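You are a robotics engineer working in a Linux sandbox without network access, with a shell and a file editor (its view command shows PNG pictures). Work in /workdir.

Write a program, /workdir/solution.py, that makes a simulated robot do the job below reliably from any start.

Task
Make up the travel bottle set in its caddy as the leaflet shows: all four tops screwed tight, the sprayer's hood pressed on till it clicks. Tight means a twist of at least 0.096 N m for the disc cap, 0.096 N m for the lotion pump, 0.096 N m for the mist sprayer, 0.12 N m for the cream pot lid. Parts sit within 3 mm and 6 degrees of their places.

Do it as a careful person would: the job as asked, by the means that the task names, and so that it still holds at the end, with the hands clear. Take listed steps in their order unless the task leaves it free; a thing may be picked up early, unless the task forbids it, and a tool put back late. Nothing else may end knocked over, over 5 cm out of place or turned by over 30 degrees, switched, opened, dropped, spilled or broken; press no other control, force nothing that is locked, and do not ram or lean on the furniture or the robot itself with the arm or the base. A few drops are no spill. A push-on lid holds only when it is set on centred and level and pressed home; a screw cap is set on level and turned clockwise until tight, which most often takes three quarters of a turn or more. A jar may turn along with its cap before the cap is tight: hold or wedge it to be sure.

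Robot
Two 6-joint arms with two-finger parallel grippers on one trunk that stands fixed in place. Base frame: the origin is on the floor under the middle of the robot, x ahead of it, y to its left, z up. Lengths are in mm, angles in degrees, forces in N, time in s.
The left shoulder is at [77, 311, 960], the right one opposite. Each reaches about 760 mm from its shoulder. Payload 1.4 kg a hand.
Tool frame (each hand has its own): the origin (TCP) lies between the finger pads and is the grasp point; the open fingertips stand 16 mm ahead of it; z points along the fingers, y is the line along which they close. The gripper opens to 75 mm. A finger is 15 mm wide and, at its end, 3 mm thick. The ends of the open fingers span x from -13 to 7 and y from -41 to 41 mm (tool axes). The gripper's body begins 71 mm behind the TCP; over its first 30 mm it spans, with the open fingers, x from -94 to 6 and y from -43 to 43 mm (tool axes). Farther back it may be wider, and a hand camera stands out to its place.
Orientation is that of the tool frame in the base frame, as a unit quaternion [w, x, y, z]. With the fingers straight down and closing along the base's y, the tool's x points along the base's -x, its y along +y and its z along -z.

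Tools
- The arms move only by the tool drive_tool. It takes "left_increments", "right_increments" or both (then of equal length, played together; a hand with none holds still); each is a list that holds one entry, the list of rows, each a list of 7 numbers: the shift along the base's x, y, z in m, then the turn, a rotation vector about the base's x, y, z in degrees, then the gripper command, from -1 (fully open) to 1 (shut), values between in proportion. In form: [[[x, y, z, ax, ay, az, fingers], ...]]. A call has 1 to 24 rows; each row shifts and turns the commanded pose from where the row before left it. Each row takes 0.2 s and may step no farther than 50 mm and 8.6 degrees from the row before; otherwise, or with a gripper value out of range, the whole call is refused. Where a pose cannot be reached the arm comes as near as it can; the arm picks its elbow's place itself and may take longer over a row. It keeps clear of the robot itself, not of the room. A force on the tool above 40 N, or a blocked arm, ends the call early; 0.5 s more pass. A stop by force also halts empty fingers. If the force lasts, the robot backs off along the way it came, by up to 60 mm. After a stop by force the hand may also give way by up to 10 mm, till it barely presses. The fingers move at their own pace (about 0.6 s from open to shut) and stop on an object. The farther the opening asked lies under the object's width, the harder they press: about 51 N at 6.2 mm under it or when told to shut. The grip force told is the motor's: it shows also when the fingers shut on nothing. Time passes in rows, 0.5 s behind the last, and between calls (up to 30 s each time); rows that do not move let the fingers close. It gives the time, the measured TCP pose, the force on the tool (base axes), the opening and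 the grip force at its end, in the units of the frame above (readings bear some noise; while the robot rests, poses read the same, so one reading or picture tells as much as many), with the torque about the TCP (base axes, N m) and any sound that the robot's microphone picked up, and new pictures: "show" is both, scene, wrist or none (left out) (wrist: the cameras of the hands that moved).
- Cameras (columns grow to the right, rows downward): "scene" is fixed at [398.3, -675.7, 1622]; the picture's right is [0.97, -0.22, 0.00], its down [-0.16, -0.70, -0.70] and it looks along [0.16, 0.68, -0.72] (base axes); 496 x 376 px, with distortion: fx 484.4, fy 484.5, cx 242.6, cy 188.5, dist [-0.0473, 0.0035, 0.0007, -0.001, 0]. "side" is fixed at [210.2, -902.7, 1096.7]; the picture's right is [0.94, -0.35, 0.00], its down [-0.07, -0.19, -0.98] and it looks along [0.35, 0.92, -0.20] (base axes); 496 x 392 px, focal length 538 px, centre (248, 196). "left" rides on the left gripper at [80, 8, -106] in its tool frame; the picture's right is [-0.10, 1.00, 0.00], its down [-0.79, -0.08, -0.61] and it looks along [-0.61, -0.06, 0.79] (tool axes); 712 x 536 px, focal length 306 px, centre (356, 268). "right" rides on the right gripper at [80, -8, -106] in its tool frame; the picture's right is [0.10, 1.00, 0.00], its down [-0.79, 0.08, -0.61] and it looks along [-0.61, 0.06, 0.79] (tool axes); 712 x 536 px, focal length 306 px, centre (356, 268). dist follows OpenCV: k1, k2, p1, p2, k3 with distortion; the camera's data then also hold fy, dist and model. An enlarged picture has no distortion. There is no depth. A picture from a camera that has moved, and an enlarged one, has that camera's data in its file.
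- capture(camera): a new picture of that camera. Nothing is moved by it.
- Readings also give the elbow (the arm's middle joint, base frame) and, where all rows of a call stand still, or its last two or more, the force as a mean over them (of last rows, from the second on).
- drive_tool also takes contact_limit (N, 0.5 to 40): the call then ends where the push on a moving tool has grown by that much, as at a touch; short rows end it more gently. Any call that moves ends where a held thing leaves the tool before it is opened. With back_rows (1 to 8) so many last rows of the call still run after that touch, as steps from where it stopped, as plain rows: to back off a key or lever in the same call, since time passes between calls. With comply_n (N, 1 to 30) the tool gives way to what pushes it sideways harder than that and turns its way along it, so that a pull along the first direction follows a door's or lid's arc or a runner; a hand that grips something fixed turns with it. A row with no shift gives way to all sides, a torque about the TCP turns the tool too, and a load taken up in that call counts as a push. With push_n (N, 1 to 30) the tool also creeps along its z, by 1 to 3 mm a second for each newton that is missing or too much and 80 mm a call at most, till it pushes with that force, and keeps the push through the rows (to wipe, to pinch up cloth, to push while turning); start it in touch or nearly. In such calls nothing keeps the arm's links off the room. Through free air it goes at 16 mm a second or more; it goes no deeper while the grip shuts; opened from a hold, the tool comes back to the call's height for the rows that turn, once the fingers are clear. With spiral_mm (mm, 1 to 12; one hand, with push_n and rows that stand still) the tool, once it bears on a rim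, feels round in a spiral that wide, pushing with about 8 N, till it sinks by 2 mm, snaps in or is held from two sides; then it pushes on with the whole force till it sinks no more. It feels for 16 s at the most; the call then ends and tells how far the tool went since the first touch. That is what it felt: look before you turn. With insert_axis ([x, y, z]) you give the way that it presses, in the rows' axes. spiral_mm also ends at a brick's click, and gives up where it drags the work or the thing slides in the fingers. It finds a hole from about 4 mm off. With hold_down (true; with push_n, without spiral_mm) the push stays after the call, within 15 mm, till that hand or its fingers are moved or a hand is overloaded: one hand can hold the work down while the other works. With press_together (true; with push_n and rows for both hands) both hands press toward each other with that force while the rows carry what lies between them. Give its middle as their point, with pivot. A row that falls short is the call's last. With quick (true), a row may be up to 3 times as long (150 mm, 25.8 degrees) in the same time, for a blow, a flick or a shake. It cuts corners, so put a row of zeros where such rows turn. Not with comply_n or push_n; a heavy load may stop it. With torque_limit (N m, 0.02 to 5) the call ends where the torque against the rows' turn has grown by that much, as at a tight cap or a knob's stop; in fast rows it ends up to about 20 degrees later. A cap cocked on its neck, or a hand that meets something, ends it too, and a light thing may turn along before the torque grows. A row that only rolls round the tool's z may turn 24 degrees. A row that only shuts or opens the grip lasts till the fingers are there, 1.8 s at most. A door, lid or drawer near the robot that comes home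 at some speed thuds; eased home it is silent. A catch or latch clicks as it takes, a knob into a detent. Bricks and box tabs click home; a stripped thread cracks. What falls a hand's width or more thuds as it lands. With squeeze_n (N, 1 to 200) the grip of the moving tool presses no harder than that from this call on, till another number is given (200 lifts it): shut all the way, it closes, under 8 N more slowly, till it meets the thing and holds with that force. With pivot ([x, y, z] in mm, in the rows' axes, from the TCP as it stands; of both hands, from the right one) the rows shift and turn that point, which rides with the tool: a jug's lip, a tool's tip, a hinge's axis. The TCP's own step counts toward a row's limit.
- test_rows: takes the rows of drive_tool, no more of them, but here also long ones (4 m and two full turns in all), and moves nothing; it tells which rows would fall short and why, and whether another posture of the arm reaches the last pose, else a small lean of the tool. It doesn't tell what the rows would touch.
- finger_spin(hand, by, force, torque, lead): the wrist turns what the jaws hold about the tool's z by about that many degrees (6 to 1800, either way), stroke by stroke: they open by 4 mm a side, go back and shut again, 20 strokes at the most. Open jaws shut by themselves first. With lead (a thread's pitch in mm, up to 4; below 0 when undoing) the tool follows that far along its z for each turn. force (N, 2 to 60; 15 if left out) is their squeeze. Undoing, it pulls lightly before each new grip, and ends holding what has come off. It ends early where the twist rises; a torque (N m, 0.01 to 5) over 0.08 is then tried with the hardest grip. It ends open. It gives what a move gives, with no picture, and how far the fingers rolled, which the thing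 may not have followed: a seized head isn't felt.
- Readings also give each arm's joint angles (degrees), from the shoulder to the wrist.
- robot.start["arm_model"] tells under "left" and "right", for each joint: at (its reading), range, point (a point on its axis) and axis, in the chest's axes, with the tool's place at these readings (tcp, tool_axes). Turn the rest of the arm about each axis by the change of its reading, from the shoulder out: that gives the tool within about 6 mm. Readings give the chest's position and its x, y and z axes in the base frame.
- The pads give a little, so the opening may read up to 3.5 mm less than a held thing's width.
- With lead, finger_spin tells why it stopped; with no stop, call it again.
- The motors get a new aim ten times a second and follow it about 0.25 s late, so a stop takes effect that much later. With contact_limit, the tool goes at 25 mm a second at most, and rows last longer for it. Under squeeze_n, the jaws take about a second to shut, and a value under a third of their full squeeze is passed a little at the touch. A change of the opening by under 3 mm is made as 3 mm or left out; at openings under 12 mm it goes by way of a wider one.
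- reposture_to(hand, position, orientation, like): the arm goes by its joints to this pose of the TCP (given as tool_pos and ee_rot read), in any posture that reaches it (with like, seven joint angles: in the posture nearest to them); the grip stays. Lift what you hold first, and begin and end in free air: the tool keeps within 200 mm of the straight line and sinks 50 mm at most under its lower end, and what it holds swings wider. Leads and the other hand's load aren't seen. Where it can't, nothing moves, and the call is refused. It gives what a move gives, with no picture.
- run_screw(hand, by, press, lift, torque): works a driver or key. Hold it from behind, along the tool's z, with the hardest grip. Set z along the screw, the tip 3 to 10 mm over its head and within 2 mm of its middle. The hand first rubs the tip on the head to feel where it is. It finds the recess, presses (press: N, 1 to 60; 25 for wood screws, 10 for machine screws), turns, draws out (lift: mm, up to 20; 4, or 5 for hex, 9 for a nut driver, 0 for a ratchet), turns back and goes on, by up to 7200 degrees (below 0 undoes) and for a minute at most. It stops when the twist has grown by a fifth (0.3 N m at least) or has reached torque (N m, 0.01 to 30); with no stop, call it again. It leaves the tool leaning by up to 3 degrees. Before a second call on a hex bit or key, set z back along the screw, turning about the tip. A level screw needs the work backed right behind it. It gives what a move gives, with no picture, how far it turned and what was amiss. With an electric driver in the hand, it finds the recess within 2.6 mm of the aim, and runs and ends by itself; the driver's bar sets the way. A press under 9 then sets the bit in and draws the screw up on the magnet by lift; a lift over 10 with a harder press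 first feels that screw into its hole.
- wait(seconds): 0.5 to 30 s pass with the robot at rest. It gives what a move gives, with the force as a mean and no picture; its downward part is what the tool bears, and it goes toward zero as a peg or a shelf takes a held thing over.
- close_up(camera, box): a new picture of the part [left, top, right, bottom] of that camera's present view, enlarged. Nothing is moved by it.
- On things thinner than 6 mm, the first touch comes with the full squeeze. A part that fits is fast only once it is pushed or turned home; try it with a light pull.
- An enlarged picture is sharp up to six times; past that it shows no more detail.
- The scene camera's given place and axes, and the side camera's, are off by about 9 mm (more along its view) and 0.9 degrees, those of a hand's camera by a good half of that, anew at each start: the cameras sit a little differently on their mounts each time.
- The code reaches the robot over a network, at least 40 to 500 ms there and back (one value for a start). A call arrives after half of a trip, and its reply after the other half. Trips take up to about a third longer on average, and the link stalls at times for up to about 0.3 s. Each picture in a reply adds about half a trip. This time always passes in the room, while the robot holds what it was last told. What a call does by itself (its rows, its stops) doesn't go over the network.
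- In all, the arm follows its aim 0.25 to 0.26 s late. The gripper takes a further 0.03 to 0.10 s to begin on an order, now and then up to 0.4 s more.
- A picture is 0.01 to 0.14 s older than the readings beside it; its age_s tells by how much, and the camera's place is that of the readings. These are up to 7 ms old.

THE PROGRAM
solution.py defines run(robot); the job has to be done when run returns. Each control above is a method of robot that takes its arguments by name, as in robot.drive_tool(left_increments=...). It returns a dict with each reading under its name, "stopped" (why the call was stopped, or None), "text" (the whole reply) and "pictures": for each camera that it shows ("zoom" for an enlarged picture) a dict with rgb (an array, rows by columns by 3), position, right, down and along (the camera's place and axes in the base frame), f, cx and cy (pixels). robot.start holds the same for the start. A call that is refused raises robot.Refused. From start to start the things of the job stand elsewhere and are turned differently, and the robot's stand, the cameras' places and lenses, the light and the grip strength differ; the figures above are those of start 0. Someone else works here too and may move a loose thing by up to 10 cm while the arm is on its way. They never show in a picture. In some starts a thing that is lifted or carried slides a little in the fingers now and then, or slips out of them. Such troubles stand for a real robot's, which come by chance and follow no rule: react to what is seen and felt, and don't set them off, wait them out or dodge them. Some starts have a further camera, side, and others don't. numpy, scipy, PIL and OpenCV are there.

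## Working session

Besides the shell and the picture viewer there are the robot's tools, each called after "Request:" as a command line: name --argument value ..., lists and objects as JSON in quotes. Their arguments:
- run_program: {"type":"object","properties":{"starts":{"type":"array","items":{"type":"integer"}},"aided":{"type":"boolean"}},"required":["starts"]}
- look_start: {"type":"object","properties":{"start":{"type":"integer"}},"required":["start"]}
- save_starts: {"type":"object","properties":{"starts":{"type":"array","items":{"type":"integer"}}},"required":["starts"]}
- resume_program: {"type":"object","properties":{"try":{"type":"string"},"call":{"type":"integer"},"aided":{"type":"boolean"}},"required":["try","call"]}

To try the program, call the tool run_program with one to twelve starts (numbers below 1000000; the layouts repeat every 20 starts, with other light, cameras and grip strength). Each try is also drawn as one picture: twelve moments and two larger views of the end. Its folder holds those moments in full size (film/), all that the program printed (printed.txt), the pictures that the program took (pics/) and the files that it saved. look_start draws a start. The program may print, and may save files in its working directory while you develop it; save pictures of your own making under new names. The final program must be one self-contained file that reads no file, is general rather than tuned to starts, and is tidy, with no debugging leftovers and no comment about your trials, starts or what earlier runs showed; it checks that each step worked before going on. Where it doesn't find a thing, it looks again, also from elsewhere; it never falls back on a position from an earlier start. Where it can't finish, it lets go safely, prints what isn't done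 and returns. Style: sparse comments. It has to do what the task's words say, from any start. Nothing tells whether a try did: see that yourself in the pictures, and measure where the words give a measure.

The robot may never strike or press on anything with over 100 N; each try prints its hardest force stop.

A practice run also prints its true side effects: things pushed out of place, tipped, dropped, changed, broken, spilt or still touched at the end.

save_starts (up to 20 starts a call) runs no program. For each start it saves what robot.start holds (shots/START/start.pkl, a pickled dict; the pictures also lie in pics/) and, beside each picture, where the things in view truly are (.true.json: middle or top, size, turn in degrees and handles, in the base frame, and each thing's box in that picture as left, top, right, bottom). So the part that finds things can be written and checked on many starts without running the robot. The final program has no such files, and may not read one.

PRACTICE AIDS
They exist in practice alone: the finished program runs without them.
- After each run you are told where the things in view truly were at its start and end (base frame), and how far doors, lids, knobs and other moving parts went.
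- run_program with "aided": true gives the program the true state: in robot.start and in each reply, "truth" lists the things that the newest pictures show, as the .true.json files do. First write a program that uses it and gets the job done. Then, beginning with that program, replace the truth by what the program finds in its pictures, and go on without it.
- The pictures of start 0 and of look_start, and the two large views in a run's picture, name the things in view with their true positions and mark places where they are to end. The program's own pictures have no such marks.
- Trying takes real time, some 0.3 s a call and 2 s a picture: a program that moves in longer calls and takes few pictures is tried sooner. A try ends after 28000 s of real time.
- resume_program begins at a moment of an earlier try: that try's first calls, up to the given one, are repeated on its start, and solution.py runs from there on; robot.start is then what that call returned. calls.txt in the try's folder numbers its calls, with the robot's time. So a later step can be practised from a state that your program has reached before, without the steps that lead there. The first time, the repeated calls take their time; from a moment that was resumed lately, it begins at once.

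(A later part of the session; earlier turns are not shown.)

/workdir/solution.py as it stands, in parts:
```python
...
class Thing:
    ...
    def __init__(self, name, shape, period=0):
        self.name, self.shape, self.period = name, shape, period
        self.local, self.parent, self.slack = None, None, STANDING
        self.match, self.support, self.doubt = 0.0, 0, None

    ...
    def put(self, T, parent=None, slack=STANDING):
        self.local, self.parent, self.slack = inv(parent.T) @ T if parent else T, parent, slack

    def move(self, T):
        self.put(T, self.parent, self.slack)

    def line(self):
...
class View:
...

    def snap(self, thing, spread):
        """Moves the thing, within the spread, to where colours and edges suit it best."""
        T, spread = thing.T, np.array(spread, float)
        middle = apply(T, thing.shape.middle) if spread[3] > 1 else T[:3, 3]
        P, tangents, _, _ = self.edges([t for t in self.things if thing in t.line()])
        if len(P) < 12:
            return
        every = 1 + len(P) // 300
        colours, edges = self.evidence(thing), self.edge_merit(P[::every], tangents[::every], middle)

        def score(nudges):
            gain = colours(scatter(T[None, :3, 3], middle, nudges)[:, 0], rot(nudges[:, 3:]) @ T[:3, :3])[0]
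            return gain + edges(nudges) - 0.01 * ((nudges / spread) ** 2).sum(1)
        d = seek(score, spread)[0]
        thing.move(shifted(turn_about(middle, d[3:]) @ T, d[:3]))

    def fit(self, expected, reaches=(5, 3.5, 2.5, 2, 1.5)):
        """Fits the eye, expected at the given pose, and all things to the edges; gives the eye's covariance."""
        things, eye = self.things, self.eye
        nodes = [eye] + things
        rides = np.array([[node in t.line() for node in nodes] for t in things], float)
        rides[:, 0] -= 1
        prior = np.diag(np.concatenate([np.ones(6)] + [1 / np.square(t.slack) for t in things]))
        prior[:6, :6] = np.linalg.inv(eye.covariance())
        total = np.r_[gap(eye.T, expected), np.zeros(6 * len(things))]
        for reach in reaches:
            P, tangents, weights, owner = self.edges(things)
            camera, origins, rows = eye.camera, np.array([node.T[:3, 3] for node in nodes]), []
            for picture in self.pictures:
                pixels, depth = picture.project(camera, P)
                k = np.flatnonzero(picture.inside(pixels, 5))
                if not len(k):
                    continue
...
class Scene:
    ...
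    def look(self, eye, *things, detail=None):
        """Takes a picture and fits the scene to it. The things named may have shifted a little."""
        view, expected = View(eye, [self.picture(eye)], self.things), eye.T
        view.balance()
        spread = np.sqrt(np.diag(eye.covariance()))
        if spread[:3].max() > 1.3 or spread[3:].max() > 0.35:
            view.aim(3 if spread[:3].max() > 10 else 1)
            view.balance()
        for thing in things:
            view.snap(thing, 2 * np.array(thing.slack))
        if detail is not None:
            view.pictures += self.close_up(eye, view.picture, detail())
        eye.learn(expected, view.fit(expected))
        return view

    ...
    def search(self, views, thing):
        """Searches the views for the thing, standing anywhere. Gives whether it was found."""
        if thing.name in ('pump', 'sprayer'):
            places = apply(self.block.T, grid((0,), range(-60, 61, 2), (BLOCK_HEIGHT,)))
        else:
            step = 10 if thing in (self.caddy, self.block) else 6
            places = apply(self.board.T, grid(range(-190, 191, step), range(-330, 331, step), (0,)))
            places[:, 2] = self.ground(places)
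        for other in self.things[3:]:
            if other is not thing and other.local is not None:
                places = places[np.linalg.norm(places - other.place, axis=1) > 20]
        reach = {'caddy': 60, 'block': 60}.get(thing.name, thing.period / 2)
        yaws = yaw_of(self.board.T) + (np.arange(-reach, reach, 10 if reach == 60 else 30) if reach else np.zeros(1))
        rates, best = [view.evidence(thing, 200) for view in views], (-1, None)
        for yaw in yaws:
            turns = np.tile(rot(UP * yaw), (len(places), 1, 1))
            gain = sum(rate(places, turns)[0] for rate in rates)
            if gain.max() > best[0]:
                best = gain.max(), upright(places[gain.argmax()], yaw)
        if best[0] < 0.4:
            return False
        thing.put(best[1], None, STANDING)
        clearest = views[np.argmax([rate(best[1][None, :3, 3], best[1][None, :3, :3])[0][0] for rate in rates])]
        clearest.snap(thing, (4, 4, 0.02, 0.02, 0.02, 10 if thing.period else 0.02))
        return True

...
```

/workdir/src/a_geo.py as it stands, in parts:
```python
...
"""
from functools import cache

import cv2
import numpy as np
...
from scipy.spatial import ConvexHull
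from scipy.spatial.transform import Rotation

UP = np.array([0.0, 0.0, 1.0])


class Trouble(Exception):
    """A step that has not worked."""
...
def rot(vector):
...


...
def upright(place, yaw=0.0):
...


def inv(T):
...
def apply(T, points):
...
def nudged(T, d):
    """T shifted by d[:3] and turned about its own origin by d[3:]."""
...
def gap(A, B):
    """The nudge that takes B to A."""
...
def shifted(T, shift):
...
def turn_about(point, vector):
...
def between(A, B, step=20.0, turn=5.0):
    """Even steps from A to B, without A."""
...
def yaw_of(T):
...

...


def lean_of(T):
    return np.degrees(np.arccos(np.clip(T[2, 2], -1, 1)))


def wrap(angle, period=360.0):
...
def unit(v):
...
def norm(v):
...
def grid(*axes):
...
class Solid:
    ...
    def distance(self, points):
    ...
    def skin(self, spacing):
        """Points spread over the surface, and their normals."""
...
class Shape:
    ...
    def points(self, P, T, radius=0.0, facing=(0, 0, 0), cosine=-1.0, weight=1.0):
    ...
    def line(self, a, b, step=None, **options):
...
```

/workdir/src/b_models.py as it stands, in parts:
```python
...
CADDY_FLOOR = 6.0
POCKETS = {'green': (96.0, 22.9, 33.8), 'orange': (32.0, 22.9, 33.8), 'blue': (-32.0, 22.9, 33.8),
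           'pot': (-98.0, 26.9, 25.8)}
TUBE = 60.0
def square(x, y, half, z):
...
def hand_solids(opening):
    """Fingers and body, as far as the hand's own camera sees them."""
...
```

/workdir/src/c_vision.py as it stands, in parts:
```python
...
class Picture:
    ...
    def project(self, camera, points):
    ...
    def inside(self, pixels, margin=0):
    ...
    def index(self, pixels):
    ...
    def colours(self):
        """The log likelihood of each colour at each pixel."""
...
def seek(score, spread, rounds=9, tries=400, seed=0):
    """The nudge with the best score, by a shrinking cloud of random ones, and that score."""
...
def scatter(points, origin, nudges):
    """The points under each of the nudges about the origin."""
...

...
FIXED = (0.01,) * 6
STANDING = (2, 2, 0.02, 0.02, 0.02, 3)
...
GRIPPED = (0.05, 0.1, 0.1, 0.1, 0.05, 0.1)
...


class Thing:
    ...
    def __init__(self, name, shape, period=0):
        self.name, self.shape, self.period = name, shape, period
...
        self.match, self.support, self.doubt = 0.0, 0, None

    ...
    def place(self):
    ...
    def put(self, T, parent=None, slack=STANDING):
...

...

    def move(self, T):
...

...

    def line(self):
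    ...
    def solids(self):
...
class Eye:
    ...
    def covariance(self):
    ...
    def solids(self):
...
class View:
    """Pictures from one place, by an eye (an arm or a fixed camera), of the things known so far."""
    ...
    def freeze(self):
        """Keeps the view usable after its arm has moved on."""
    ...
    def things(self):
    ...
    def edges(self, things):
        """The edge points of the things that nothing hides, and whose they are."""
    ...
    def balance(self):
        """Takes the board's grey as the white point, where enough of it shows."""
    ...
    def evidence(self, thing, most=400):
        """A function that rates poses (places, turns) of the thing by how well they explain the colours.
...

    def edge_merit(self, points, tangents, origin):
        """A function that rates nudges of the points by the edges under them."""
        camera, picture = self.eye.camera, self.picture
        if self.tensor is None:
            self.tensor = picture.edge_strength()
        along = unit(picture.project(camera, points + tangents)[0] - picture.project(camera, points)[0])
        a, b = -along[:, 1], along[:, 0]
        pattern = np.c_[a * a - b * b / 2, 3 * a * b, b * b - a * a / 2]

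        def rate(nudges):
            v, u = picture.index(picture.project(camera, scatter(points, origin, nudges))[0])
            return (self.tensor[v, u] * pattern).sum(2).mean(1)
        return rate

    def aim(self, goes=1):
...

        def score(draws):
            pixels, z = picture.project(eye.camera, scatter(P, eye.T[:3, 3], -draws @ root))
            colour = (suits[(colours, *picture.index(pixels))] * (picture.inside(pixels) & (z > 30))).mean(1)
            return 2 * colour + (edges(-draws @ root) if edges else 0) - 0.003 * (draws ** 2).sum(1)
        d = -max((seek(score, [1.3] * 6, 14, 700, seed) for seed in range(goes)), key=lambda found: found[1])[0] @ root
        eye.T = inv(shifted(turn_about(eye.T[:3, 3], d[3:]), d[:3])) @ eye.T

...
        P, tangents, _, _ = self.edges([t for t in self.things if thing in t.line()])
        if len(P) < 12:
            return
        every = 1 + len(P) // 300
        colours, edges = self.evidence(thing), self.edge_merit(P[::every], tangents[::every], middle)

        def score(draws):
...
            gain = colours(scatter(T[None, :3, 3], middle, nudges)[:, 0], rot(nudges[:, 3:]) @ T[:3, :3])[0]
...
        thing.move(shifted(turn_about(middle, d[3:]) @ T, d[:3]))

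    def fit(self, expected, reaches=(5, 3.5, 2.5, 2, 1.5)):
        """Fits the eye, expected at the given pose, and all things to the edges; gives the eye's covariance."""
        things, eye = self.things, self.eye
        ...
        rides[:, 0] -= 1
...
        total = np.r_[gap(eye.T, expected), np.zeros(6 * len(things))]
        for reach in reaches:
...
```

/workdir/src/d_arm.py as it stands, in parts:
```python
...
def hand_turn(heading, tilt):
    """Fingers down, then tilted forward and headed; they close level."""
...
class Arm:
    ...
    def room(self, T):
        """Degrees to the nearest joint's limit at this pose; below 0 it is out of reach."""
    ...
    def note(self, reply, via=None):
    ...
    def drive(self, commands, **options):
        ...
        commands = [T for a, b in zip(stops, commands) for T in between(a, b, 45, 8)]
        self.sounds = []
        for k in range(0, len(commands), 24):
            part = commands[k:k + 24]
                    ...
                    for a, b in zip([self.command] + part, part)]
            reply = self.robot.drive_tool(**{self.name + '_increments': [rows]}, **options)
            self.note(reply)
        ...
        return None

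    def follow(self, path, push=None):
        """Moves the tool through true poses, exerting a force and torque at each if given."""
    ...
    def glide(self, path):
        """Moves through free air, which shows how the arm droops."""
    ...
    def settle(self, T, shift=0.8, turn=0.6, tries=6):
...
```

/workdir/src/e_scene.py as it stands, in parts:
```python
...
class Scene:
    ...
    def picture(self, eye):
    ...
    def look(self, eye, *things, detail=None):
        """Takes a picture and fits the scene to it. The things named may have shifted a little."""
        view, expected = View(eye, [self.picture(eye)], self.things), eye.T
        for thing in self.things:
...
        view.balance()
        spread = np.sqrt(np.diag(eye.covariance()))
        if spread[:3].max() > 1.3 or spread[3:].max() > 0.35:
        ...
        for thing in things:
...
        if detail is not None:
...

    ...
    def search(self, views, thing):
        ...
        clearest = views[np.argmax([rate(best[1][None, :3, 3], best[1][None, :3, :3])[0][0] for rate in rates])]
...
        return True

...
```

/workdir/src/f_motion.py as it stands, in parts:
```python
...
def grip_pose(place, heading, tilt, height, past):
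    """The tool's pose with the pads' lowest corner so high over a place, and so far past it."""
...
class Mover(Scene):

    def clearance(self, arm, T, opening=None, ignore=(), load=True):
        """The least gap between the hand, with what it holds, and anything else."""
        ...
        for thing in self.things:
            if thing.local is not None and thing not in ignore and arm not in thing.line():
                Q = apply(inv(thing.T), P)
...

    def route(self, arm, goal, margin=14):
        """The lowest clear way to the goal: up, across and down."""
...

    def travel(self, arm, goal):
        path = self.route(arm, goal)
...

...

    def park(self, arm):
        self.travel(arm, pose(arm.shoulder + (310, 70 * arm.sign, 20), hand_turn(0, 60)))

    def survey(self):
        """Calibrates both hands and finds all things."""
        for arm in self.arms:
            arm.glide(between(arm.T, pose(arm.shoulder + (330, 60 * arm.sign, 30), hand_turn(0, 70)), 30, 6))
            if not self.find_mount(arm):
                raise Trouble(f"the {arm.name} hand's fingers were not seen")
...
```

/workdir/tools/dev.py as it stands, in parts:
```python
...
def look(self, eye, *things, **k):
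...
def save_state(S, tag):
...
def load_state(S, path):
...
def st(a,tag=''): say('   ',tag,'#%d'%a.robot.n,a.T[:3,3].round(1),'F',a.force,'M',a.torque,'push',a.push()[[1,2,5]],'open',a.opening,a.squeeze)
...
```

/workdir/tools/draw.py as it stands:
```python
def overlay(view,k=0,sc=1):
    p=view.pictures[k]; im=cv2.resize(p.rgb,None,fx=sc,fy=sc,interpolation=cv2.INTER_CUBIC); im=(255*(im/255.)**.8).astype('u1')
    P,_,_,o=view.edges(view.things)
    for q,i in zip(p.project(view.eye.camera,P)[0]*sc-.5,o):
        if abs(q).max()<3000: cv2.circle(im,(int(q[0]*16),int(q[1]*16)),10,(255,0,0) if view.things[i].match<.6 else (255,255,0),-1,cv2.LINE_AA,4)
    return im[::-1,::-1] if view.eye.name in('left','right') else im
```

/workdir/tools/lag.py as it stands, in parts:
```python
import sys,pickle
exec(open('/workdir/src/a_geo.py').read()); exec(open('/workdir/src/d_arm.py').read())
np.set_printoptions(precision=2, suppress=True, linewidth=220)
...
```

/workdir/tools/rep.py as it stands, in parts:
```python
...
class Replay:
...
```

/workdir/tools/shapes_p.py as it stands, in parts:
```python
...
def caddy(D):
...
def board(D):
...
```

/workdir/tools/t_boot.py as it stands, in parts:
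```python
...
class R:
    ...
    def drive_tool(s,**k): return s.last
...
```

```bash
cd /workdir && grep -E "turned|TRU|free H|stopped|STATE|back|Error" runs/014_start2/log.txt | cut -c1-230
```

```text
turned 515 [0.07] lag -0.35 [-0.03  0.48  0.1   1.9  -0.41 -0.  ] 25.0 25.1 disc [657.0, 206.0] y-167.0 t0 z833.0 green [656.0, 206.0] y-93.0 t0 z754.0 caddy [656.0, 109.0] y-90.0 t0 z748.0
turned 550 [0.02] lag -0.55 [ 0.2   0.67 -0.53  2.23 -0.65  0.11] 25.0 25.0 disc [656.0, 205.0] y159.0 t1 z832.0 green [656.0, 205.0] y-93.0 t1 z754.0 caddy [656.0, 109.0] y-90.0 t0 z748.0
TRU disc [656.0, 205.0] y158.0 t0 z832.0 green [656.0, 205.0] y-93.0 t0 z754.0 caddy [656.0, 109.0] y-90.0 t0 z748.0
back -0.03
back -0.06
back -0.03
free H [-0.4  0.3 78.2]
turned 585 [0.06] lag -0.44 [-0.06  0.55  0.34  1.22 -0.11  0.4 ] 24.6 40.1 disc [656.0, 205.0] y125.0 t0 z832.0 green [656.0, 205.0] y-93.0 t0 z754.0 caddy [656.0, 109.0] y-90.0 t0 z748.0
turned 620 [0.11] lag -0.78 [ 0.12  0.77 -0.34  1.76 -0.26  0.67] 24.6 40.4 disc [656.0, 205.0] y91.0 t0 z832.0 green [656.0, 205.0] y-93.0 t0 z754.0 caddy [656.0, 109.0] y-90.0 t0 z748.0
TRU disc [656.0, 205.0] y91.0 t0 z832.0 green [656.0, 205.0] y-93.0 t0 z754.0 caddy [656.0, 109.0] y-90.0 t0 z748.0
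back -0.03
back -0.03
back -0.05
free H [-0.  -0.2 77.7]
turned 655 [0.04] lag -0.09 [-0.09  0.68  0.12  1.75  0.16  0.11] 25.0 39.1 disc [657.0, 205.0] y56.0 t0 z831.0 green [656.0, 205.0] y-93.0 t0 z754.0 caddy [656.0, 109.0] y-90.0 t0 z748.0
turned 690 [0.08] lag -0.36 [-0.07  0.79 -0.43  1.95  0.47  0.46] 25.0 39.2 disc [656.0, 205.0] y21.0 t0 z831.0 green [656.0, 205.0] y-93.0 t0 z754.0 caddy [656.0, 109.0] y-90.0 t0 z748.0
TRU disc [656.0, 205.0] y21.0 t0 z831.0 green [656.0, 205.0] y-93.0 t0 z754.0 caddy [656.0, 109.0] y-90.0 t0 z748.0
back -0.06
back -0.06
back -0.06
free H [-0.1 -0.1 77.1]
turned 694 [0.02 0.01 0.04] lag -0.23 [-0.06  0.65  0.39  1.12 -0.21  0.03] 25.0 38.5 disc [657.0, 205.0] y18.0 t1 z831.0 green [657.0, 205.0] y-92.0 t1 z754.0 caddy [656.0, 109.0] y-90.0 t0 z748.0
turned 698 [0.04 0.05 0.01] lag -0.33 [-0.04  0.44  0.86  0.63 -0.43  0.28] 25.0 38.8 disc [657.0, 205.0] y15.0 t1 z831.0 green [657.0, 205.0] y-92.0 t1 z754.0 caddy [656.0, 110.0] y-90.0 t0 z748.0
turned 702 [0.02 0.05 0.04] lag -0.23 [-0.01  0.41  0.9   0.66 -0.43  0.33] 25.0 38.4 disc [657.0, 205.0] y11.0 t1 z831.0 green [657.0, 205.0] y-93.0 t1 z754.0 caddy [656.0, 110.0] y-90.0 t0 z748.0
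turned 706 [0.05 0.07 0.04] lag -0.27 [ 0.04  0.56  0.5   1.18 -0.5   0.12] 25.0 38.3 disc [657.0, 205.0] y7.0 t1 z831.0 green [656.0, 205.0] y-93.0 t1 z754.0 caddy [656.0, 110.0] y-90.0 t0 z748.0
turned 710 [0.03 0.03 0.07] lag -0.15 [-0.    0.56  0.49  1.13 -0.38  0.32] 25.0 37.8 disc [657.0, 205.0] y3.0 t1 z831.0 green [656.0, 205.0] y-93.0 t1 z754.0 caddy [656.0, 110.0] y-90.0 t0 z748.0
turned 714 [0.08 0.08 0.09] lag -0.58 [ 0.03  0.75 -0.01  1.69 -0.46  0.49] 25.0 39.2 disc [656.0, 205.0] y-1.0 t1 z831.0 green [656.0, 205.0] y-93.0 t1 z754.0 caddy [656.0, 110.0] y-90.0 t0 z748.0
turned 718 [0.11 0.07 0.1 ] lag -0.79 [ 0.03  0.52  0.57  1.07 -0.56  0.65] 25.0 38.9 disc [657.0, 205.0] y-5.0 t1 z831.0 green [656.0, 205.0] y-93.0 t1 z754.0 caddy [656.0, 110.0] y-90.0 t0 z748.0
turned 722 [0.1  0.11 0.09] lag -0.55 [-0.1   0.42  0.81  0.85 -0.12  0.54] 25.0 38.5 disc [657.0, 205.0] y-9.0 t1 z831.0 green [657.0, 205.0] y-93.0 t1 z754.0 caddy [656.0, 110.0] y-90.0 t0 z748.0
turned 726 [0.12 0.12 0.11] lag -0.79 [ 0.01  0.59  0.36  1.32 -0.44  0.66] 25.0 38.4 disc [656.0, 205.0] y-13.0 t1 z831.0 green [656.0, 205.0] y-93.0 t0 z754.0 caddy [656.0, 110.0] y-90.0 t0 z748.0
turned 730 [0.23 0.15 0.18] lag -1.18 [-0.04  0.7   0.02  1.62 -0.44  0.89] 25.0 38.5 disc [656.0, 205.0] y-17.0 t0 z831.0 green [656.0, 205.0] y-93.0 t0 z754.0 caddy [656.0, 110.0] y-90.0 t0 z748.0
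turned 734 [0.2  0.15 0.17] lag -1.01 [-0.13  0.59  0.15  1.54 -0.21  0.93] 25.0 38.4 disc [656.0, 205.0] y-21.0 t0 z831.0 green [656.0, 206.0] y-93.0 t0 z754.0 caddy [656.0, 110.0] y-90.0 t0 z748.0
turned 738 [0.2  0.18 0.17] lag -1.24 [-0.08  0.49  0.45  1.15 -0.36  1.13] 25.0 38.4 disc [656.0, 205.0] y-24.0 t0 z831.0 green [656.0, 206.0] y-93.0 t0 z754.0 caddy [656.0, 110.0] y-90.0 t0 z748.0
turned 742 [0.36 0.32 0.28] lag -2.26 [ 0.1   0.88 -0.41  2.06 -1.2   1.99] 25.0 39.0 disc [656.0, 206.0] y-27.0 t0 z831.0 green [656.0, 206.0] y-94.0 t0 z754.0 caddy [654.0, 110.0] y-91.0 t0 z748.0
turned 746 [0.39 0.31 0.31] lag -1.89 [-0.07  0.73 -0.04  1.5  -0.74  1.65] 25.0 38.9 disc [655.0, 206.0] y-31.0 t0 z831.0 green [655.0, 206.0] y-98.0 t0 z754.0 caddy [646.0, 111.0] y-95.0 t0 z748.0
turned 750 [0.35 0.25 0.24] lag -1.95 [-0.02  0.62  0.28  1.16 -0.89  1.64] 25.0 38.3 disc [656.0, 207.0] y-35.0 t0 z831.0 green [656.0, 207.0] y-102.0 t0 z754.0 caddy [640.0, 112.0] y-99.0 t0 z748.0
turned 754 [0.4  0.33 0.3 ] lag -2.08 [-0.08  0.55  0.59  0.66 -0.87  1.55] 25.0 38.2 disc [656.0, 208.0] y-39.0 t0 z831.0 green [656.0, 208.0] y-106.0 t0 z754.0 caddy [634.0, 115.0] y-103.0 t0 z748.0
turned 758 [0.45 0.38 0.31] lag -2.25 [-0.12  0.79 -0.    1.34 -0.96  1.86] 25.0 38.5 disc [656.0, 208.0] y-43.0 t0 z831.0 green [656.0, 208.0] y-110.0 t0 z754.0 caddy [628.0, 116.0] y-107.0 t0 z748.0
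turned 762 [0.33 0.3  0.32] lag -1.97 [-0.14  0.6   0.32  1.03 -0.7   1.63] 25.0 38.5 disc [656.0, 209.0] y-47.0 t0 z830.0 green [656.0, 209.0] y-114.0 t0 z754.0 caddy [622.0, 119.0] y-111.0 t0 z748.0
turned 766 [0.34 0.34 0.27] lag -1.98 [-0.02  0.46  0.78  0.46 -1.    1.59] 25.0 38.6 disc [656.0, 208.0] y-51.0 t0 z830.0 green [656.0, 208.0] y-118.0 t0 z754.0 caddy [615.0, 121.0] y-115.0 t0 z748.0
turned 770 [0.41 0.3  0.25] lag -1.94 [-0.05  0.48  0.67  0.64 -0.67  1.53] 25.0 38.9 disc [656.0, 208.0] y-55.0 t0 z830.0 green [656.0, 208.0] y-122.0 t0 z754.0 caddy [609.0, 124.0] y-119.0 t0 z748.0
TRU disc [656.0, 208.0] y-55.0 t0 z831.0 green [656.0, 208.0] y-122.0 t0 z754.0 caddy [609.0, 124.0] y-119.0 t0 z748.0
TRU disc [656.0, 208.0] y-54.0 t0 z831.0 green [656.0, 208.0] y-121.0 t0 z754.0 caddy [609.0, 124.0] y-119.0 t0 z748.0
```

```bash
cd /workdir
python - <<'E'
import re
p='src/c_vision.py'; s=open(p).read()
s=s.replace('''FIXED = (0.01,) * 6
STANDING = (2, 2, 0.02, 0.02, 0.02, 3)
SEATED = (0.6, 0.6, 0.3, 1, 1, 2)
GRIPPED = (0.05, 0.1, 0.1, 0.1, 0.05, 0.1)
SLIPPED = (4, 2, 4, 3, 10, 3)
''','''# How far a thing may shift and turn, in the axes of what it rides on.
FIXED = (0.01,) * 6
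STANDING = (2, 2, 0.02, 0.02, 0.02, 3)
SEATED = (0.6, 0.6, 0.1, 0.1, 0.1, 2)
THREADED = (0.2, 0.2, 1, 0.1, 0.1, 5)
LOOSE = (2, 2, 4, 4, 4, 5)
GRIPPED = (0.05, 0.1, 0.1, 0.1, 0.05, 0.1)
SLIPPED = (5, 0.4, 5, 1.5, 12, 1.5)
''')
s=s.replace('''        self.local, self.parent, self.slack = None, None, STANDING
''','''        self.local, self.parent, self.slack, self.rest = None, None, STANDING, None
''')
s=s.replace('''        self.local, self.parent, self.slack = inv(parent.T) @ T if parent else T, parent, slack

    def move(self, T):
        self.put(T, self.parent, self.slack)
''','''        self.parent, self.slack, self.rest = parent, slack, None
        self.move(T)

    def seat(self, parent, local, slack):
        """Puts it where it has to be on its parent; each fit begins from there."""
        self.parent, self.slack, self.rest, self.local = parent, slack, local, local

    def move(self, T):
        self.local = inv(self.parent.T) @ T if self.parent else T

    def freedom(self):
        """Its slack, as one nudge in each row."""
        return np.array(self.slack)[:, None] * np.kron(np.eye(2), self.parent.T[:3, :3].T if self.parent else np.eye(3))
''')
s=s.replace('''    def snap(self, thing, spread):
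        """Moves the thing, within the spread, to where colours and edges suit it best."""
        T, spread = thing.T, np.array(spread, float)
        middle = apply(T, thing.shape.middle) if spread[3] > 1 else T[:3, 3]
''','''    def snap(self, thing, reach=2.0):
        """Moves the thing, within so many times its slack, to where colours and edges suit it best."""
        T, root = thing.T, reach * thing.freedom()
        middle = apply(T, thing.shape.middle) if thing.slack[4] > 1 else T[:3, 3]
''')
s=s.replace('''        def score(nudges):
            gain = colours(scatter(T[None, :3, 3], middle, nudges)[:, 0], rot(nudges[:, 3:]) @ T[:3, :3])[0]
            return gain + edges(nudges) - 0.01 * ((nudges / spread) ** 2).sum(1)
        d = seek(score, spread)[0]
''','''        def score(draws):
            nudges = draws @ root
            gain = colours(scatter(T[None, :3, 3], middle, nudges)[:, 0], rot(nudges[:, 3:]) @ T[:3, :3])[0]
            return gain + edges(nudges) - 0.01 * (draws ** 2).sum(1)
        d = seek(score, np.ones(6))[0] @ root
''')
s=s.replace('''        prior = np.diag(np.concatenate([np.ones(6)] + [1 / np.square(t.slack) for t in things]))
        prior[:6, :6] = np.linalg.inv(eye.covariance())
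''','''        prior = block_diag(*map(np.linalg.inv, [eye.covariance()] + [t.freedom().T @ t.freedom() for t in things]))
''')
open(p,'w').write(s)
p='src/a_geo.py'; s=open(p).read()
s=s.replace('from scipy.spatial import ConvexHull','from scipy.linalg import block_diag\nfrom scipy.spatial import ConvexHull')
s=s.replace('''def lean_of(T):''','''def heading_of(T):
    """Where a hand points, by the line along which it closes."""
    return np.degrees(np.arctan2(-T[0, 1], T[1, 1]))


def lean_of(T):''')
open(p,'w').write(s)
p='src/e_scene.py'; s=open(p).read()
s=s.replace('''        view, expected = View(eye, [self.picture(eye)], self.things), eye.T
        view.balance()
''','''        view, expected = View(eye, [self.picture(eye)], self.things), eye.T
        for thing in self.things:
            if thing.rest is not None:
                thing.local = thing.rest
        view.balance()
''')
s=s.replace("view.snap(thing, 2 * np.array(thing.slack))","view.snap(thing)")
s=s.replace("clearest.snap(thing, (4, 4, 0.02, 0.02, 0.02, 10 if thing.period else 0.02))","clearest.snap(thing, 2.5)")
open(p,'w').write(s)
E
python - <<'E'
import sys; sys.path.insert(0,'/workdir/tools')
from rep import *
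exec(open('/workdir/tools/dev.py').read().split("def save_state")[1].join(["def save_state",""]))
S=Mover(Replay('/workdir/runs/011_start2')); load_state(S,'/workdir/runs/011_start2/state_seated.pkl')
a=S.left; T=grip_pose(S.named['disc'].place,-40,48,3.5,2)
t=time.time(); [a.room(T) for _ in range(100)]; print('room',(time.time()-t)*10,'ms')
t=time.time(); [S.clearance(a,T,50) for _ in range(100)]; print('clear',(time.time()-t)*10,'ms',len(a.points(50)))
for t in S.things: print(t.name,t.place,yaw_of(t.T))
print(S.left.shoulder,S.right.shoulder)
E
```

```text
room 0.7325625419616699 ms
clear 0.693962574005127 ms 1102
board [558.22  36.74 745.46] 0.22649161403350393
caddy [638.02 121.74 745.44] 0.61799535192654
block [ 642.9  -135.3   745.44] 0.04120009524538673
green [638.83 217.75 751.29] 0.7077800330885041
orange [636.74 153.56 775.44] 3.2532186564073835
blue [639.36  90.12 751.46] 0.6547075452686808
pot [640.17  23.8  751.17] 0.5652122341957205
disc [473.47 -63.89 745.47] 0.22614418302472156
lid [ 464.15 -148.77  745.46] 0.22526551727404126
hood [ 539.14 -173.18  745.45] 0.22478451150691767
sprayer [ 642.94 -171.7   810.88] 0.2252911461020766
pump [643.83 -98.41 810.88] -41.760969549657354
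[ 60.  299.8 960.1] [  60.  -300.2  960.1]
```

```bash
cd /workdir && python - <<'E'
p='src/f_motion.py'; s=open(p).read()
i=s.index('    def route(self')
j=s.index('    def travel(self')
s=s[:i]+'''    def ease(self, arm, poses, opening):
        """How comfortably the hand, without its load, takes these poses; below 0 it cannot."""
        ease = 10.0
        for T in poses:
            ease = min(ease, arm.room(T) - 3)
            if ease >= 0:
                ease = min(ease, 3 * (self.clearance(arm, T, opening, load=False) - 2))
            if ease < 0:
                break
        return ease

    def access(self, arm, T, opening):
        """How comfortably the open hand gets to a pose and away, and the pose that it comes from."""
        ease, back = self.ease(arm, [T], opening), -unit(T[:3, 2] * (1, 1, 0))
        stands = [shifted(T, shift) for shift in (-55 * T[:3, 2], 45 * UP + 20 * back, 55 * back + 15 * UP, 55 * UP)]
        best = (min(ease, -1), stands[0])
        for k, stand in enumerate(stands):
            if ease - k > best[0]:
                best = max(best, (min(ease, self.ease(arm, between(T, stand, 12), opening)) - k / 2, stand), key=first)
        return best

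    def route(self, arm, goal):
        """The lowest clear way to the goal: up, across and down."""
        start = arm.T
        for margin in (14, 7):
            ends = [min(margin, self.clearance(arm, T) - 1.5) for T in (start, goal)]
            for lift, back in product((None, 0, 15, 30, 50, 75, 100, 130), (0, 40, 90)):
                stops = [start, goal]
                if lift is not None:
                    z = max(start[2, 3], goal[2, 3]) + lift
                    stops[1:1] = [shifted(T, (z - T[2, 3]) * UP - back * unit(T[:3, 2] * (1, 1, 0))) for T in stops]
                path = [T for a, b in zip(stops, stops[1:]) if norm(gap(a, b)) > 1 for T in between(a, b)]
                needs = [min([margin] + [end + 0.15 * norm(T[:3, 3] - at[:3, 3]) for end, at in zip(ends, (start, goal))])
                         for T in path]
                if all(self.clearance(arm, T) >= need and arm.room(T) > -3 for T, need in zip(path, needs)):
                    return path
        raise Trouble(f'no clear way for the {arm.name} arm')

'''+s[j:]
s=s.replace('''    def park(self, arm):
        self.travel(arm, pose(arm.shoulder + (310, 70 * arm.sign, 20), hand_turn(0, 60)))
''','''    def park(self, arm):
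        goal = pose(arm.shoulder + (310, 70 * arm.sign, 20), hand_turn(0, 60))
        if norm(gap(goal, arm.T)) > 30:
            self.travel(arm, goal)

    def make_way(self, arm):
        self.park(self.right if arm is self.left else self.left)
''')
s=s.replace("def clearance(self, arm, T, opening=None, ignore=(), load=True):","def clearance(self, arm, T, opening=None, load=True):").replace("thing.local is not None and thing not in ignore and","thing.local is not None and")
open(p,'w').write(s)
p='src/a_geo.py'; s=open(p).read()
s=s.replace('from functools import cache\n','from functools import cache\nfrom itertools import product\nfrom operator import itemgetter\nfrom typing import NamedTuple\n')
s=s.replace("UP = np.array([0.0, 0.0, 1.0])\n","UP = np.array([0.0, 0.0, 1.0])\nfirst = itemgetter(0)\n")
open(p,'w').write(s)
p='src/c_vision.py'; s=open(p).read()
s=s.replace('''    def edge_merit(self''','''    def share(self, thing):
        """How much of the thing is in view where it is taken to be, and how well that part matches in colour."""
        gain, most = self.evidence(thing)(thing.place[None], thing.T[None, :3, :3])[:, 0]
        return most, gain / max(most, 1e-3)

    def edge_merit(self''')
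open(p,'w').write(s)
p='src/d_arm.py'; s=open(p).read()
s=s.replace("        self.sounds = []\n","")
open(p,'w').write(s)
E
cat > src/g_handle.py <<'E'


# ---------------------------------------------------------------- taking, carrying and setting down

class Grip(NamedTuple):
    height: float  # of the pads' corner, over the thing's origin
    past: float  # how far that corner reaches past the thing's axis
    width: float
    opening: float
    squeeze: float


GRIPS = {'green': Grip(42, 8, 34, 58, 30), 'orange': Grip(42, 8, 34, 58, 30), 'blue': Grip(42, 8, 34, 58, 30),
         'pot': Grip(24, 8, 42, 62, 30), 'disc': Grip(3.5, 2, 25.5, 48, 20), 'lid': Grip(3.5, 2, 42, 60, 20),
         'pump': Grip(3.5, 0, 26, 50, 20), 'sprayer': Grip(3.5, 2, 26, 48, 20), 'hood': Grip(9, 2, 26, 48, 8)}
TILTS = (50, 56, 44, 62, 38, 70, 30, 76, 20)
HEADINGS = np.arange(-112, 113, 4)


def downward(force):
    return np.array([0, 0, -force, 0, 0, 0.0])


class Spot(NamedTuple):
    """A place on a base. A thing has to come straight down to it by its depth, at a multiple of its step in yaw."""
    base: Thing
    offset: tuple
    depth: float
    step: float = 4

    def pose(self, yaw, height=0.0):
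        return self.base.T @ upright(self.offset + height * UP, yaw)


class Handler(Mover):

    def watch(self, arm, *things):
        """Looks, and makes sure that the things are where they are taken to be."""
        view = self.look(arm, *things)
        for thing in things:
            shown, share = view.share(thing)
            say('      share', thing.name, '%.2f %.2f match %.2f' % (shown, share, thing.match))
            if thing.support > 20 and thing.match < 0.5 and share < 0.35:
                raise Trouble(f'the {thing.name} is not where it was')
        return view

    def hold_pose(self, thing, heading, tilt):
        grip = GRIPS[thing.name]
        if thing.period == 90:
            heading += wrap(yaw_of(thing.T) - heading, 90)
        return grip_pose(thing.place, heading, tilt, grip.height, grip.past)

    def closes_freely(self, thing, T):
        """Whether the fingers miss the pump's nozzle as they close."""
        if thing.name != 'pump':
            return True
        fingers = np.vstack([solid.skin(2)[0] for solid in hand_solids(26)[:4:2]])
        return thing.shape.solids[-1].distance(apply(inv(thing.T) @ T, fingers)).min() > 2

    def pick(self, arm, thing, tilt):
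        """The best heading from which to take the thing at this tilt: (ease, heading)."""
        headings = wrap(yaw_of(thing.T), 90) + np.array([-90, 0, 90]) if thing.period == 90 else HEADINGS[::2]
        rise = (TUBE + 8 if thing.parent is self.block else 15) * UP
        best, opening = (-1.0, 0), GRIPS[thing.name].opening
        poses = [self.hold_pose(thing, heading, tilt) for heading in headings]
        rated = [(self.ease(arm, [T, shifted(T, rise)], opening), heading, T) for heading, T in zip(headings, poses)]
        for ease, heading, T in sorted(rated, key=lambda r: abs(r[1]) / 100 - r[0]):
            if ease > best[0] + 1 and self.closes_freely(thing, T):
                best = max(best, (min(ease, self.access(arm, T, opening)[0]), heading), key=first)
        return best

    def landing(self, arm, thing, local, spot):
        """The best yaw for the thing, held like this, at the spot: (ease, yaw). Later swings go clockwise."""
        opening, best, was = GRIPS[thing.name].opening, (-1.0, 0), (thing.local, thing.parent)
        thing.parent = None
        for yaw in np.arange(0, 360, spot.step):
            thing.local, T = spot.pose(yaw), spot.pose(yaw) @ inv(local)
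            if abs(heading_of(T)) < 115:
                ease = self.ease(arm, [T, shifted(T, (spot.depth + 12) * UP)], opening)
                bonus = 0.01 * heading_of(T) if spot.base in self.things[3:] else -0.01 * abs(heading_of(T))
                if ease >= 0 and min(ease, 5) + bonus > best[0]:
                    ease = min(ease, self.access(arm, T, opening)[0])
                    if ease >= 0:
                        best = max(best, (max(0, min(ease, 5) + bonus), yaw), key=first)
        thing.local, thing.parent = was
        return best

    def plan(self, thing, spot):
        """The arm, heading and tilt with which the thing can be taken to the spot, or None."""
        best = (-9, None)
        for tilt, arm in product(TILTS, self.arms):
            cost = abs(tilt - TILTS[0]) / 8
            ease, heading = self.pick(arm, thing, tilt) if 4 - cost > best[0] else (-1, 0)
            if ease >= 0:
                ease = min(ease, self.landing(arm, thing, inv(self.hold_pose(thing, heading, tilt)) @ thing.T, spot)[0])
            if ease >= 0:
                best = max(best, (min(ease, 4) - cost, (arm, heading, tilt)), key=first)
        return best[1]

    def free_spots(self, thing):
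        """Spots on the front of the board with nothing near, the most open first."""
        others = np.vstack([apply(inv(self.board.T) @ t.T, t.shape.spots) for t in self.things[1:]
                            if t.local is not None and thing not in t.line()])
        places = grid(range(-110, 1, 25), range(-200, 201, 25), (0,))
        room = np.array([np.linalg.norm(others[:, :2] - place[:2], axis=1).min() for place in places])
        merit = np.minimum(room, 75) - 0.1 * np.linalg.norm(places - (-70, 25, 0), axis=1)
        return [Spot(self.board, places[k], 0, 15) for k in np.argsort(-merit) if room[k] > 45][:14]

    def relay(self, thing, spot):
        """A free spot from which the thing can be taken to the spot, and the plan for getting it there."""
        for stop in self.free_spots(thing):
            was = thing.local, thing.parent
            thing.local, thing.parent = stop.pose(0), None
            onward = self.plan(thing, spot)
            thing.local, thing.parent = was
            plan = onward and self.plan(thing, stop)
            if plan:
                return stop, plan
        raise Trouble(f'no way to bring the {thing.name} to its place')

    def approach(self, arm, thing, heading, tilt):
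        """Brings the open fingers round the thing."""
        opening = GRIPS[thing.name].opening
        self.make_way(arm)
        arm.fingers(opening)
        self.travel(arm, self.access(arm, self.hold_pose(thing, heading, tilt), opening)[1])
        self.watch(arm, thing)
        arm.glide(between(arm.T, self.hold_pose(thing, heading, tilt), 10, 3))
        self.watch(arm, thing)
        arm.settle(self.hold_pose(thing, heading, tilt))

    def close_on(self, arm, thing, squeeze):
        arm.fingers(0, squeeze)
        if not -5 < arm.opening - GRIPS[thing.name].width < 3:
            raise Trouble(f'the fingers did not close on the {thing.name}')

    def take(self, thing, arm, heading, tilt):
        rise = TUBE + 8 if thing.parent is self.block else 15
        self.approach(arm, thing, heading, tilt)
        self.close_on(arm, thing, GRIPS[thing.name].squeeze)
        self.look(arm, thing)
        thing.put(thing.T, arm, GRIPPED)
        arm.held = thing
        arm.glide(between(arm.T, shifted(arm.T, rise * UP), 8))

    def check_hold(self, arm, *things):
        """Looks at the things and at what the hand holds. Gives whether that has slid in the fingers."""
        thing = arm.held
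        view = self.watch(arm, *things).freeze()
        if thing.match > 0.85:
            return False
        before, match = thing.local, thing.match
        view.eye.T, thing.slack = arm.camera, SLIPPED
        view.snap(thing)
        T = thing.T
        thing.put(T, None, LOOSE)
        view.fit(view.eye.T)
        thing.put(arm.camera @ inv(view.eye.T) @ thing.T, arm, GRIPPED)
        d = gap(thing.local @ pose(thing.shape.middle), before @ pose(thing.shape.middle))
        say('      hold', thing.name, 'match %.2f -> %.2f' % (match, thing.match), d, view.share(thing))
        if thing.match < match + 0.12 or max(norm(d[:3]) / 1.5, abs(d[4]) / 3) < 1:
            thing.local = before
            return False
        return True

    def sink(self, arm, goal, force):
        """Lowers the hand to goal(height) till it bears the force, and eases off. Gives the height reached."""
        def height():
            return arm.T[2, 3] - goal(0)[2, 3]
        push = 0
        while push < force and height() > -8:
            before = height()
            if arm.follow([goal(before - (0 if push else 4))], [downward(push)]):
                raise Trouble(f'the {arm.name} arm was stopped on its way down')
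            push = push + 1.5 if before - height() < 1.5 else 0
            say('      sink %.1f' % height(), gap(arm.T, goal(height())), push)
        arm.follow([arm.T])
        return height()

    def deliver(self, arm, spot):
        """Lowers the held thing onto the spot. Gives False where it cannot get there as it is held."""
        thing = arm.held
        bases = [t for t in spot.base.line()[::-1] if t is not self.board]

        def goal(height):
            return spot.pose(yaw, height) @ inv(thing.local)
        for _ in range(4):
            ease, yaw = self.landing(arm, thing, thing.local, spot)
            if ease < 0:
                return False
            self.travel(arm, goal(spot.depth + 12))
            if self.check_hold(arm, *bases):
                continue
            arm.settle(goal(spot.depth + 5))
            if self.check_hold(arm, *bases):
                continue
            arm.settle(goal(spot.depth + 3))
            if spot.depth > 40:
                self.sink(arm, lambda height: goal(height + 22), 3)
                self.check_hold(arm, *bases)
                arm.settle(goal(10))
            height = self.sink(arm, goal, 4)
            say('   landed', thing.name, '%.1f' % height)
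            if height < 3.5:
                return True
            arm.glide(between(arm.T, shifted(arm.T, (spot.depth + 10 - height) * UP), 8))
        raise Trouble(f'the {thing.name} does not go down into its place')

    def let_go(self, arm, thing):
        arm.follow([arm.T])
        arm.fingers(GRIPS[thing.name].opening)
        arm.held = None

    def withdraw(self, arm):
        arm.glide(between(arm.T, self.access(arm, arm.T, arm.opening)[1], 10))

    def set_down(self, arm, spots):
        """Stands the held thing on the first of the spots that it can be brought to."""
        thing = arm.held
        if not any(self.deliver(arm, spot) for spot in spots):
            raise Trouble(f'no place to set the {thing.name} down')
        self.let_go(arm, thing)
        thing.put(upright((*thing.place[:2], self.board.place[2]), yaw_of(thing.T)), None, STANDING)
        self.withdraw(arm)
        self.watch(arm, thing)

    def bring(self, thing, spot):
        """Takes the thing and lowers it onto the spot. Gives the arm, which still holds it."""
        for _ in range(5):
            stop, plan = spot, self.plan(thing, spot)
            if not plan:
                stop, plan = self.relay(thing, spot)
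            arm = plan[0]
            say('PLAN', thing.name, arm.name, plan[1:], stop.base.name, stop.offset)
            self.take(thing, *plan)
            self.check_hold(arm)
            if stop is spot and self.deliver(arm, spot):
                return arm
            self.set_down(arm, [stop] * (stop is not spot) + self.free_spots(thing))
        raise Trouble(f'the {thing.name} could not be brought to its place')
E
cat > src/h_job.py <<'E'


# ---------------------------------------------------------------- the job

class Thread(NamedTuple):
    flask: str
    start: float  # the top's height on the flask when it is set on
    end: float  # and when it is tight
    depth: float
    tilt: float
    twist: float  # N m to be felt beyond the running torque


THREADS = {'disc': Thread('green', 82.8, 76.8, 6, 50, 0.21), 'pump': Thread('orange', 82.8, 76.8, 6 + TUBE, 60, 0.21),
           'sprayer': Thread('blue', 82.8, 76.8, 6 + TUBE, 50, 0.21), 'lid': Thread('pot', 45, 41, 6, 50, 0.22)}
PITCH = 3.0
HOOD_START, HOOD_END = 20.0, 16.6


class Job(Handler):

    def seat(self, name):
        """Puts a bottle or the pot into its pocket."""
        thing, (y, _, top) = self.named[name], POCKETS[name]
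        arm = self.bring(thing, Spot(self.caddy, (0, y, CADDY_FLOOR), top - CADDY_FLOOR, 90))
        self.let_go(arm, thing)
        thing.seat(self.caddy, upright((0, y, CADDY_FLOOR)), SEATED)
        self.withdraw(arm)
        self.watch(arm, self.caddy, thing)

    def swing(self, top):
        """The arm, the tilt and the run of headings that give the longest stroke on the top."""
        best = (0, None)
        for tilt, arm in product(TILTS[:6], self.arms):
            run = []
            for heading in HEADINGS:
                clear = self.ease(arm, [self.hold_pose(top, heading, tilt)], GRIPS[top.name].opening) > 2
                run = run + [heading] if clear else []
                best = max(best, (4 * len(run) - 2 * abs(tilt - THREADS[top.name].tilt), (arm, tilt, run)), key=first)
        if best[0] < 8:
            raise Trouble(f'no room to turn the {top.name}')
        return best[1]

    def stroke(self, arm, top, torques):
        """Turns the held top clockwise as far as the hand has room. Gives the angle, and whether it is tight."""
        thread, start, axis = THREADS[top.name], arm.T, top.parent.place
        turned, twists = 0, [0, 0]

        def goal(angle):
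            return shifted(turn_about(axis, -angle * UP) @ start, -PITCH * angle / 360 * UP)
        while np.mean(twists[-2:]) < thread.twist:
            step = 2.5 if max(twists[-2:]) > 0.07 else 10
            if self.ease(arm, [goal(turned + step)], GRIPS[top.name].opening) < 0:
                step = 2.5
            if self.ease(arm, [goal(turned + step)], GRIPS[top.name].opening) < 0:
                break
            turned += step
            path = between(arm.T, goal(turned), 10, 5)
            if arm.follow(path, [downward(2)] * len(path)):
                raise Trouble(f'the {arm.name} arm was stopped while turning the {top.name}')
            twists.append(arm.torque[2] - np.median(torques))
            torques.append(arm.torque[2])
        say('   stroke', top.name, turned, np.array(twists[2:]), 'base %.2f' % np.median(torques), arm.opening, arm.squeeze)
        return turned, np.mean(twists[-2:]) >= thread.twist

    def screw(self, name):
        """Sets a top on its flask and screws it tight."""
        top, thread = self.named[name], THREADS[name]
        flask = self.named[thread.flask]
        arm = self.bring(top, Spot(flask, (0, 0, thread.start), thread.depth))
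        save_state(self, name + '_on')
        top.seat(flask, upright((0, 0, thread.start), yaw_of(inv(flask.T) @ top.T)), THREADED)
        arm.held, total, torques, run = None, 0, [0.05] * 3, None
        while total < 1100:
            turned, tight = self.stroke(arm, top, torques)
            total += turned
            self.let_go(arm, top)
            top.seat(flask, nudged(top.local, (0, 0, -PITCH * turned / 360, 0, 0, -turned)), THREADED)
            if tight:
                break
            if run is None:
                self.withdraw(arm)
                self.watch(arm, self.caddy, flask, top)
                top.rest = upright((0, 0, top.local[2, 3]), yaw_of(top.local))
                arm, tilt, run = self.swing(top)
                say('SWING', arm.name, tilt, run[0], run[-1])
            heading = next((h for h in run[:0:-1] if self.closes_freely(top, self.hold_pose(top, h, tilt))), None)
            if heading is None:
                raise Trouble(f'no grip on the {name}')
            if norm(arm.T[:3, 3] - top.place) > 45:
                self.approach(arm, top, heading, tilt)
            else:
                arm.glide([self.hold_pose(top, h, tilt) for h in np.arange(heading, heading_of(arm.T), -7)[::-1]])
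                self.watch(arm, self.caddy, top)
                arm.settle(self.hold_pose(top, heading, tilt))
            top.rest = upright((0, 0, top.local[2, 3]), yaw_of(top.local))
            say('   total', total, 'height %.1f' % top.local[2, 3], 'yaw %.0f' % yaw_of(top.local), 'caddy', self.caddy.place, yaw_of(self.caddy.T))
            self.close_on(arm, top, 40)
        self.withdraw(arm)
        self.watch(arm, self.caddy, flask, top)
        top.rest = upright((0, 0, top.local[2, 3]), yaw_of(top.local))
        say('TIGHT', name, tight, total, 'height %.1f' % top.local[2, 3], 'caddy', self.caddy.place, yaw_of(self.caddy.T))

    def cover(self, name):
        """Sets the hood on the sprayer and presses it home."""
        hood, sprayer = self.named[name], self.named['sprayer']
        arm = self.bring(hood, Spot(sprayer, (0, 0, HOOD_START), 36 - HOOD_START))
        self.let_go(arm, hood)
        hood.seat(sprayer, upright((0, 0, HOOD_START)), (0.5, 0.5, 3, 1, 1, 1))
        self.withdraw(arm)
        self.watch(arm, self.caddy, hood)
        say('HOOD', hood.local[:3, 3], lean_of(hood.T))
        save_state(self, 'hood_on')
E
cat > tools/x8.py <<'E'
@guarded
def run(robot):
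    S=Job(robot); S.survey()
    for n in ('pump','sprayer'): S.named[n].put(S.named[n].T,S.block,STANDING)
    for n in ('green','orange','blue','pot'): S.seat(n)
    save_state(S,'seated')
    for n in ('disc','pump','sprayer'): S.screw(n); save_state(S,n)
    S.cover('hood')
    S.screw('lid')
    for a in S.arms: S.park(a)
E
cat > /tmp/t1.py <<'E'
import sys; sys.path.insert(0,'/workdir/tools')
from rep import *
say=print
exec(open('/workdir/tools/dev.py').read().split("def save_state")[1].join(["def save_state",""]))
S=Job(Replay('/workdir/runs/010_start2')); load_state(S,'/workdir/runs/010_start2/state_surveyed.pkl')
for n in ('pump','sprayer'): S.named[n].put(upright(S.named[n].place,0),S.block,STANDING)
for n in ('green','orange','blue','pot'):
    t0=time.time(); t=S.named[n]; y,_,top=POCKETS[n]; p=S.plan(t,Spot(S.caddy,(0,y,6),top-6,90)); print(n,p and (p[0].name,p[1:]),time.time()-t0); t.seat(S.caddy,upright((0,y,6)),SEATED)
for n in ('disc','pump','sprayer','hood','lid'):
    t0=time.time(); t=S.named[n]
    sp=Spot(S.named['sprayer'],(0,0,20),16) if n=='hood' else Spot(S.named[THREADS[n].flask],(0,0,THREADS[n].start),THREADS[n].depth)
    p=S.plan(t,sp); print(n,p and (p[0].name,p[1:]),time.time()-t0)
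    if not p: st,p=S.relay(t,sp); print('relay',st.offset,p[0].name,p[1:],time.time()-t0); t.put(st.pose(0)); p=S.plan(t,sp); print(p[0].name,p[1:])
    L=inv(S.hold_pose(t,*p[1:]))@t.T; e,yaw=S.landing(p[0],t,L,sp); print('   pick',S.pick(p[0],t,p[2]),'land',e,heading_of(sp.pose(yaw)@inv(L)))
    t.seat(sp.base,upright(sp.offset),THREADED)
    if n!='hood': a,tilt,run=S.swing(t); print('   swing',a.name,tilt,run[0],run[-1],time.time()-t0)
    if n=='pump': print([int(h) for h in range(-180,180,6) if not S.closes_freely(t,S.hold_pose(t,h,tilt))])
E
python /tmp/t1.py
```

```text
green ('left', (np.float64(1.0914761999713747), 50)) 0.06659126281738281
orange ('left', (np.float64(0.911749179601614), 50)) 0.06105208396911621
blue ('left', (np.float64(0.8270287412202464), 50)) 0.058745622634887695
pot ('left', (np.float64(0.33077357308597044), 50)) 0.06293082237243652
disc ('left', (np.int64(0), 50)) 0.5446064472198486
   pick (np.float64(5.920046753343968), np.int64(0)) land 5.48016929571657 48.01692957165704
   swing left 50 -68 48 1.8713178634643555
pump ('left', (np.int64(-8), 70)) 1.1539289951324463
   pick (np.float64(5.57415881476598), np.int64(-8)) land 5.444752337607037 44.47523376070368
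   swing left 62 -76 44 2.2018768787384033
[-108, -102, -96, -90, -84, -78, -72, -66, -60, -54, -48, -42, -36, -30, 30, 36, 42, 48, 54, 60, 66, 72, 78, 84, 90, 96, 102, 108]
sprayer ('right', (np.int64(0), 62)) 0.6612160205841064
   pick (np.float64(5.7405290217144795), np.int64(0)) land 5.473678618048772 48.475233758529775
   swing left 50 -68 24 1.704655647277832
hood ('left', (np.int64(-48), 50)) 1.270444631576538
   pick (np.float64(2.0203990278868176), np.int64(-48)) land 5.160128263833358 16.01282638333579
lid ('left', (np.int64(0), 50)) 0.19096922874450684
   pick (np.float64(5.91821134269469), np.int64(0)) land 5.08014693645898 8.014693645897937
   swing right 56 -8 68 1.2101686000823975
```

```bash
cd /workdir && cat > /tmp/t2.py <<'E'
import sys; sys.path.insert(0,'/workdir/tools')
from rep import *
say=print
class J(Job):
    def search(s,views,thing):
        s.views=views; return Job.search(s,views,thing)
ims=[]
for run in ('011_start2','011_start4'):
    S=J(Replay('/workdir/runs/'+run))
    S.travel=lambda arm,goal: arm.drive([arm.command]) if S.robot.C[S.robot.n+1][0]=='drive_tool' else 0
    def trav(arm,goal):
        while S.robot.C[S.robot.n+1][0]=='drive_tool' and S.robot.n<60:
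            k=S.robot.C[S.robot.n+1][1]
            if arm.name+'_increments' not in k: break
            arm.note(S.robot.drive_tool())
    S.travel=trav
    try: S.survey()
    except Exception as e: print(repr(e)); import traceback; traceback.print_exc()
    p=S.named['pump']; print(run,yaw_of(p.T),[(t.name,np.array(v.share(t)).round(2)) for v in S.views[4:5] for t in S.things[1:]])
    for v in S.views:
        q=v.picture.project(v.eye.camera,apply(p.T,(0,0,25)))[0].astype(int)
        if v.picture.inside(q,20):
            im=overlay(v,0,5)[::-1,::-1]; ims.append(im[q[1]*5-100:q[1]*5+100,q[0]*5-100:q[0]*5+100][::-1,::-1])
cv2.imwrite('/tmp/m.png',np.vstack([np.hstack(ims[:5]),np.hstack(ims[-5:])])[:,:,::-1])
E
python /tmp/t2.py
```

```text
011_start2 -36.72309308031465 [('caddy', array([1.11, 0.73])), ('block', array([1.04, 0.77])), ('green', array([0.65, 0.43])), ('orange', array([0.72, 0.68])), ('blue', array([0.93, 0.78])), ('pot', array([0.96, 0.75])), ('disc', array([0.91, 0.6 ])), ('lid', array([0.12, 1.  ])), ('hood', array([0.9 , 0.99])), ('sprayer', array([1.07, 0.35])), ('pump', array([1.09, 0.22]))]
011_start4 -58.14432750844831 [('caddy', array([1.1 , 0.78])), ('block', array([1.04, 0.8 ])), ('green', array([0.65, 0.42])), ('orange', array([0.7 , 0.69])), ('blue', array([0.94, 0.76])), ('pot', array([0.96, 0.76])), ('disc', array([0.92, 0.57])), ('lid', array([0.34, 1.  ])), ('hood', array([0.91, 0.99])), ('sprayer', array([1.07, 0.29])), ('pump', array([1.11, 0.22]))]
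```

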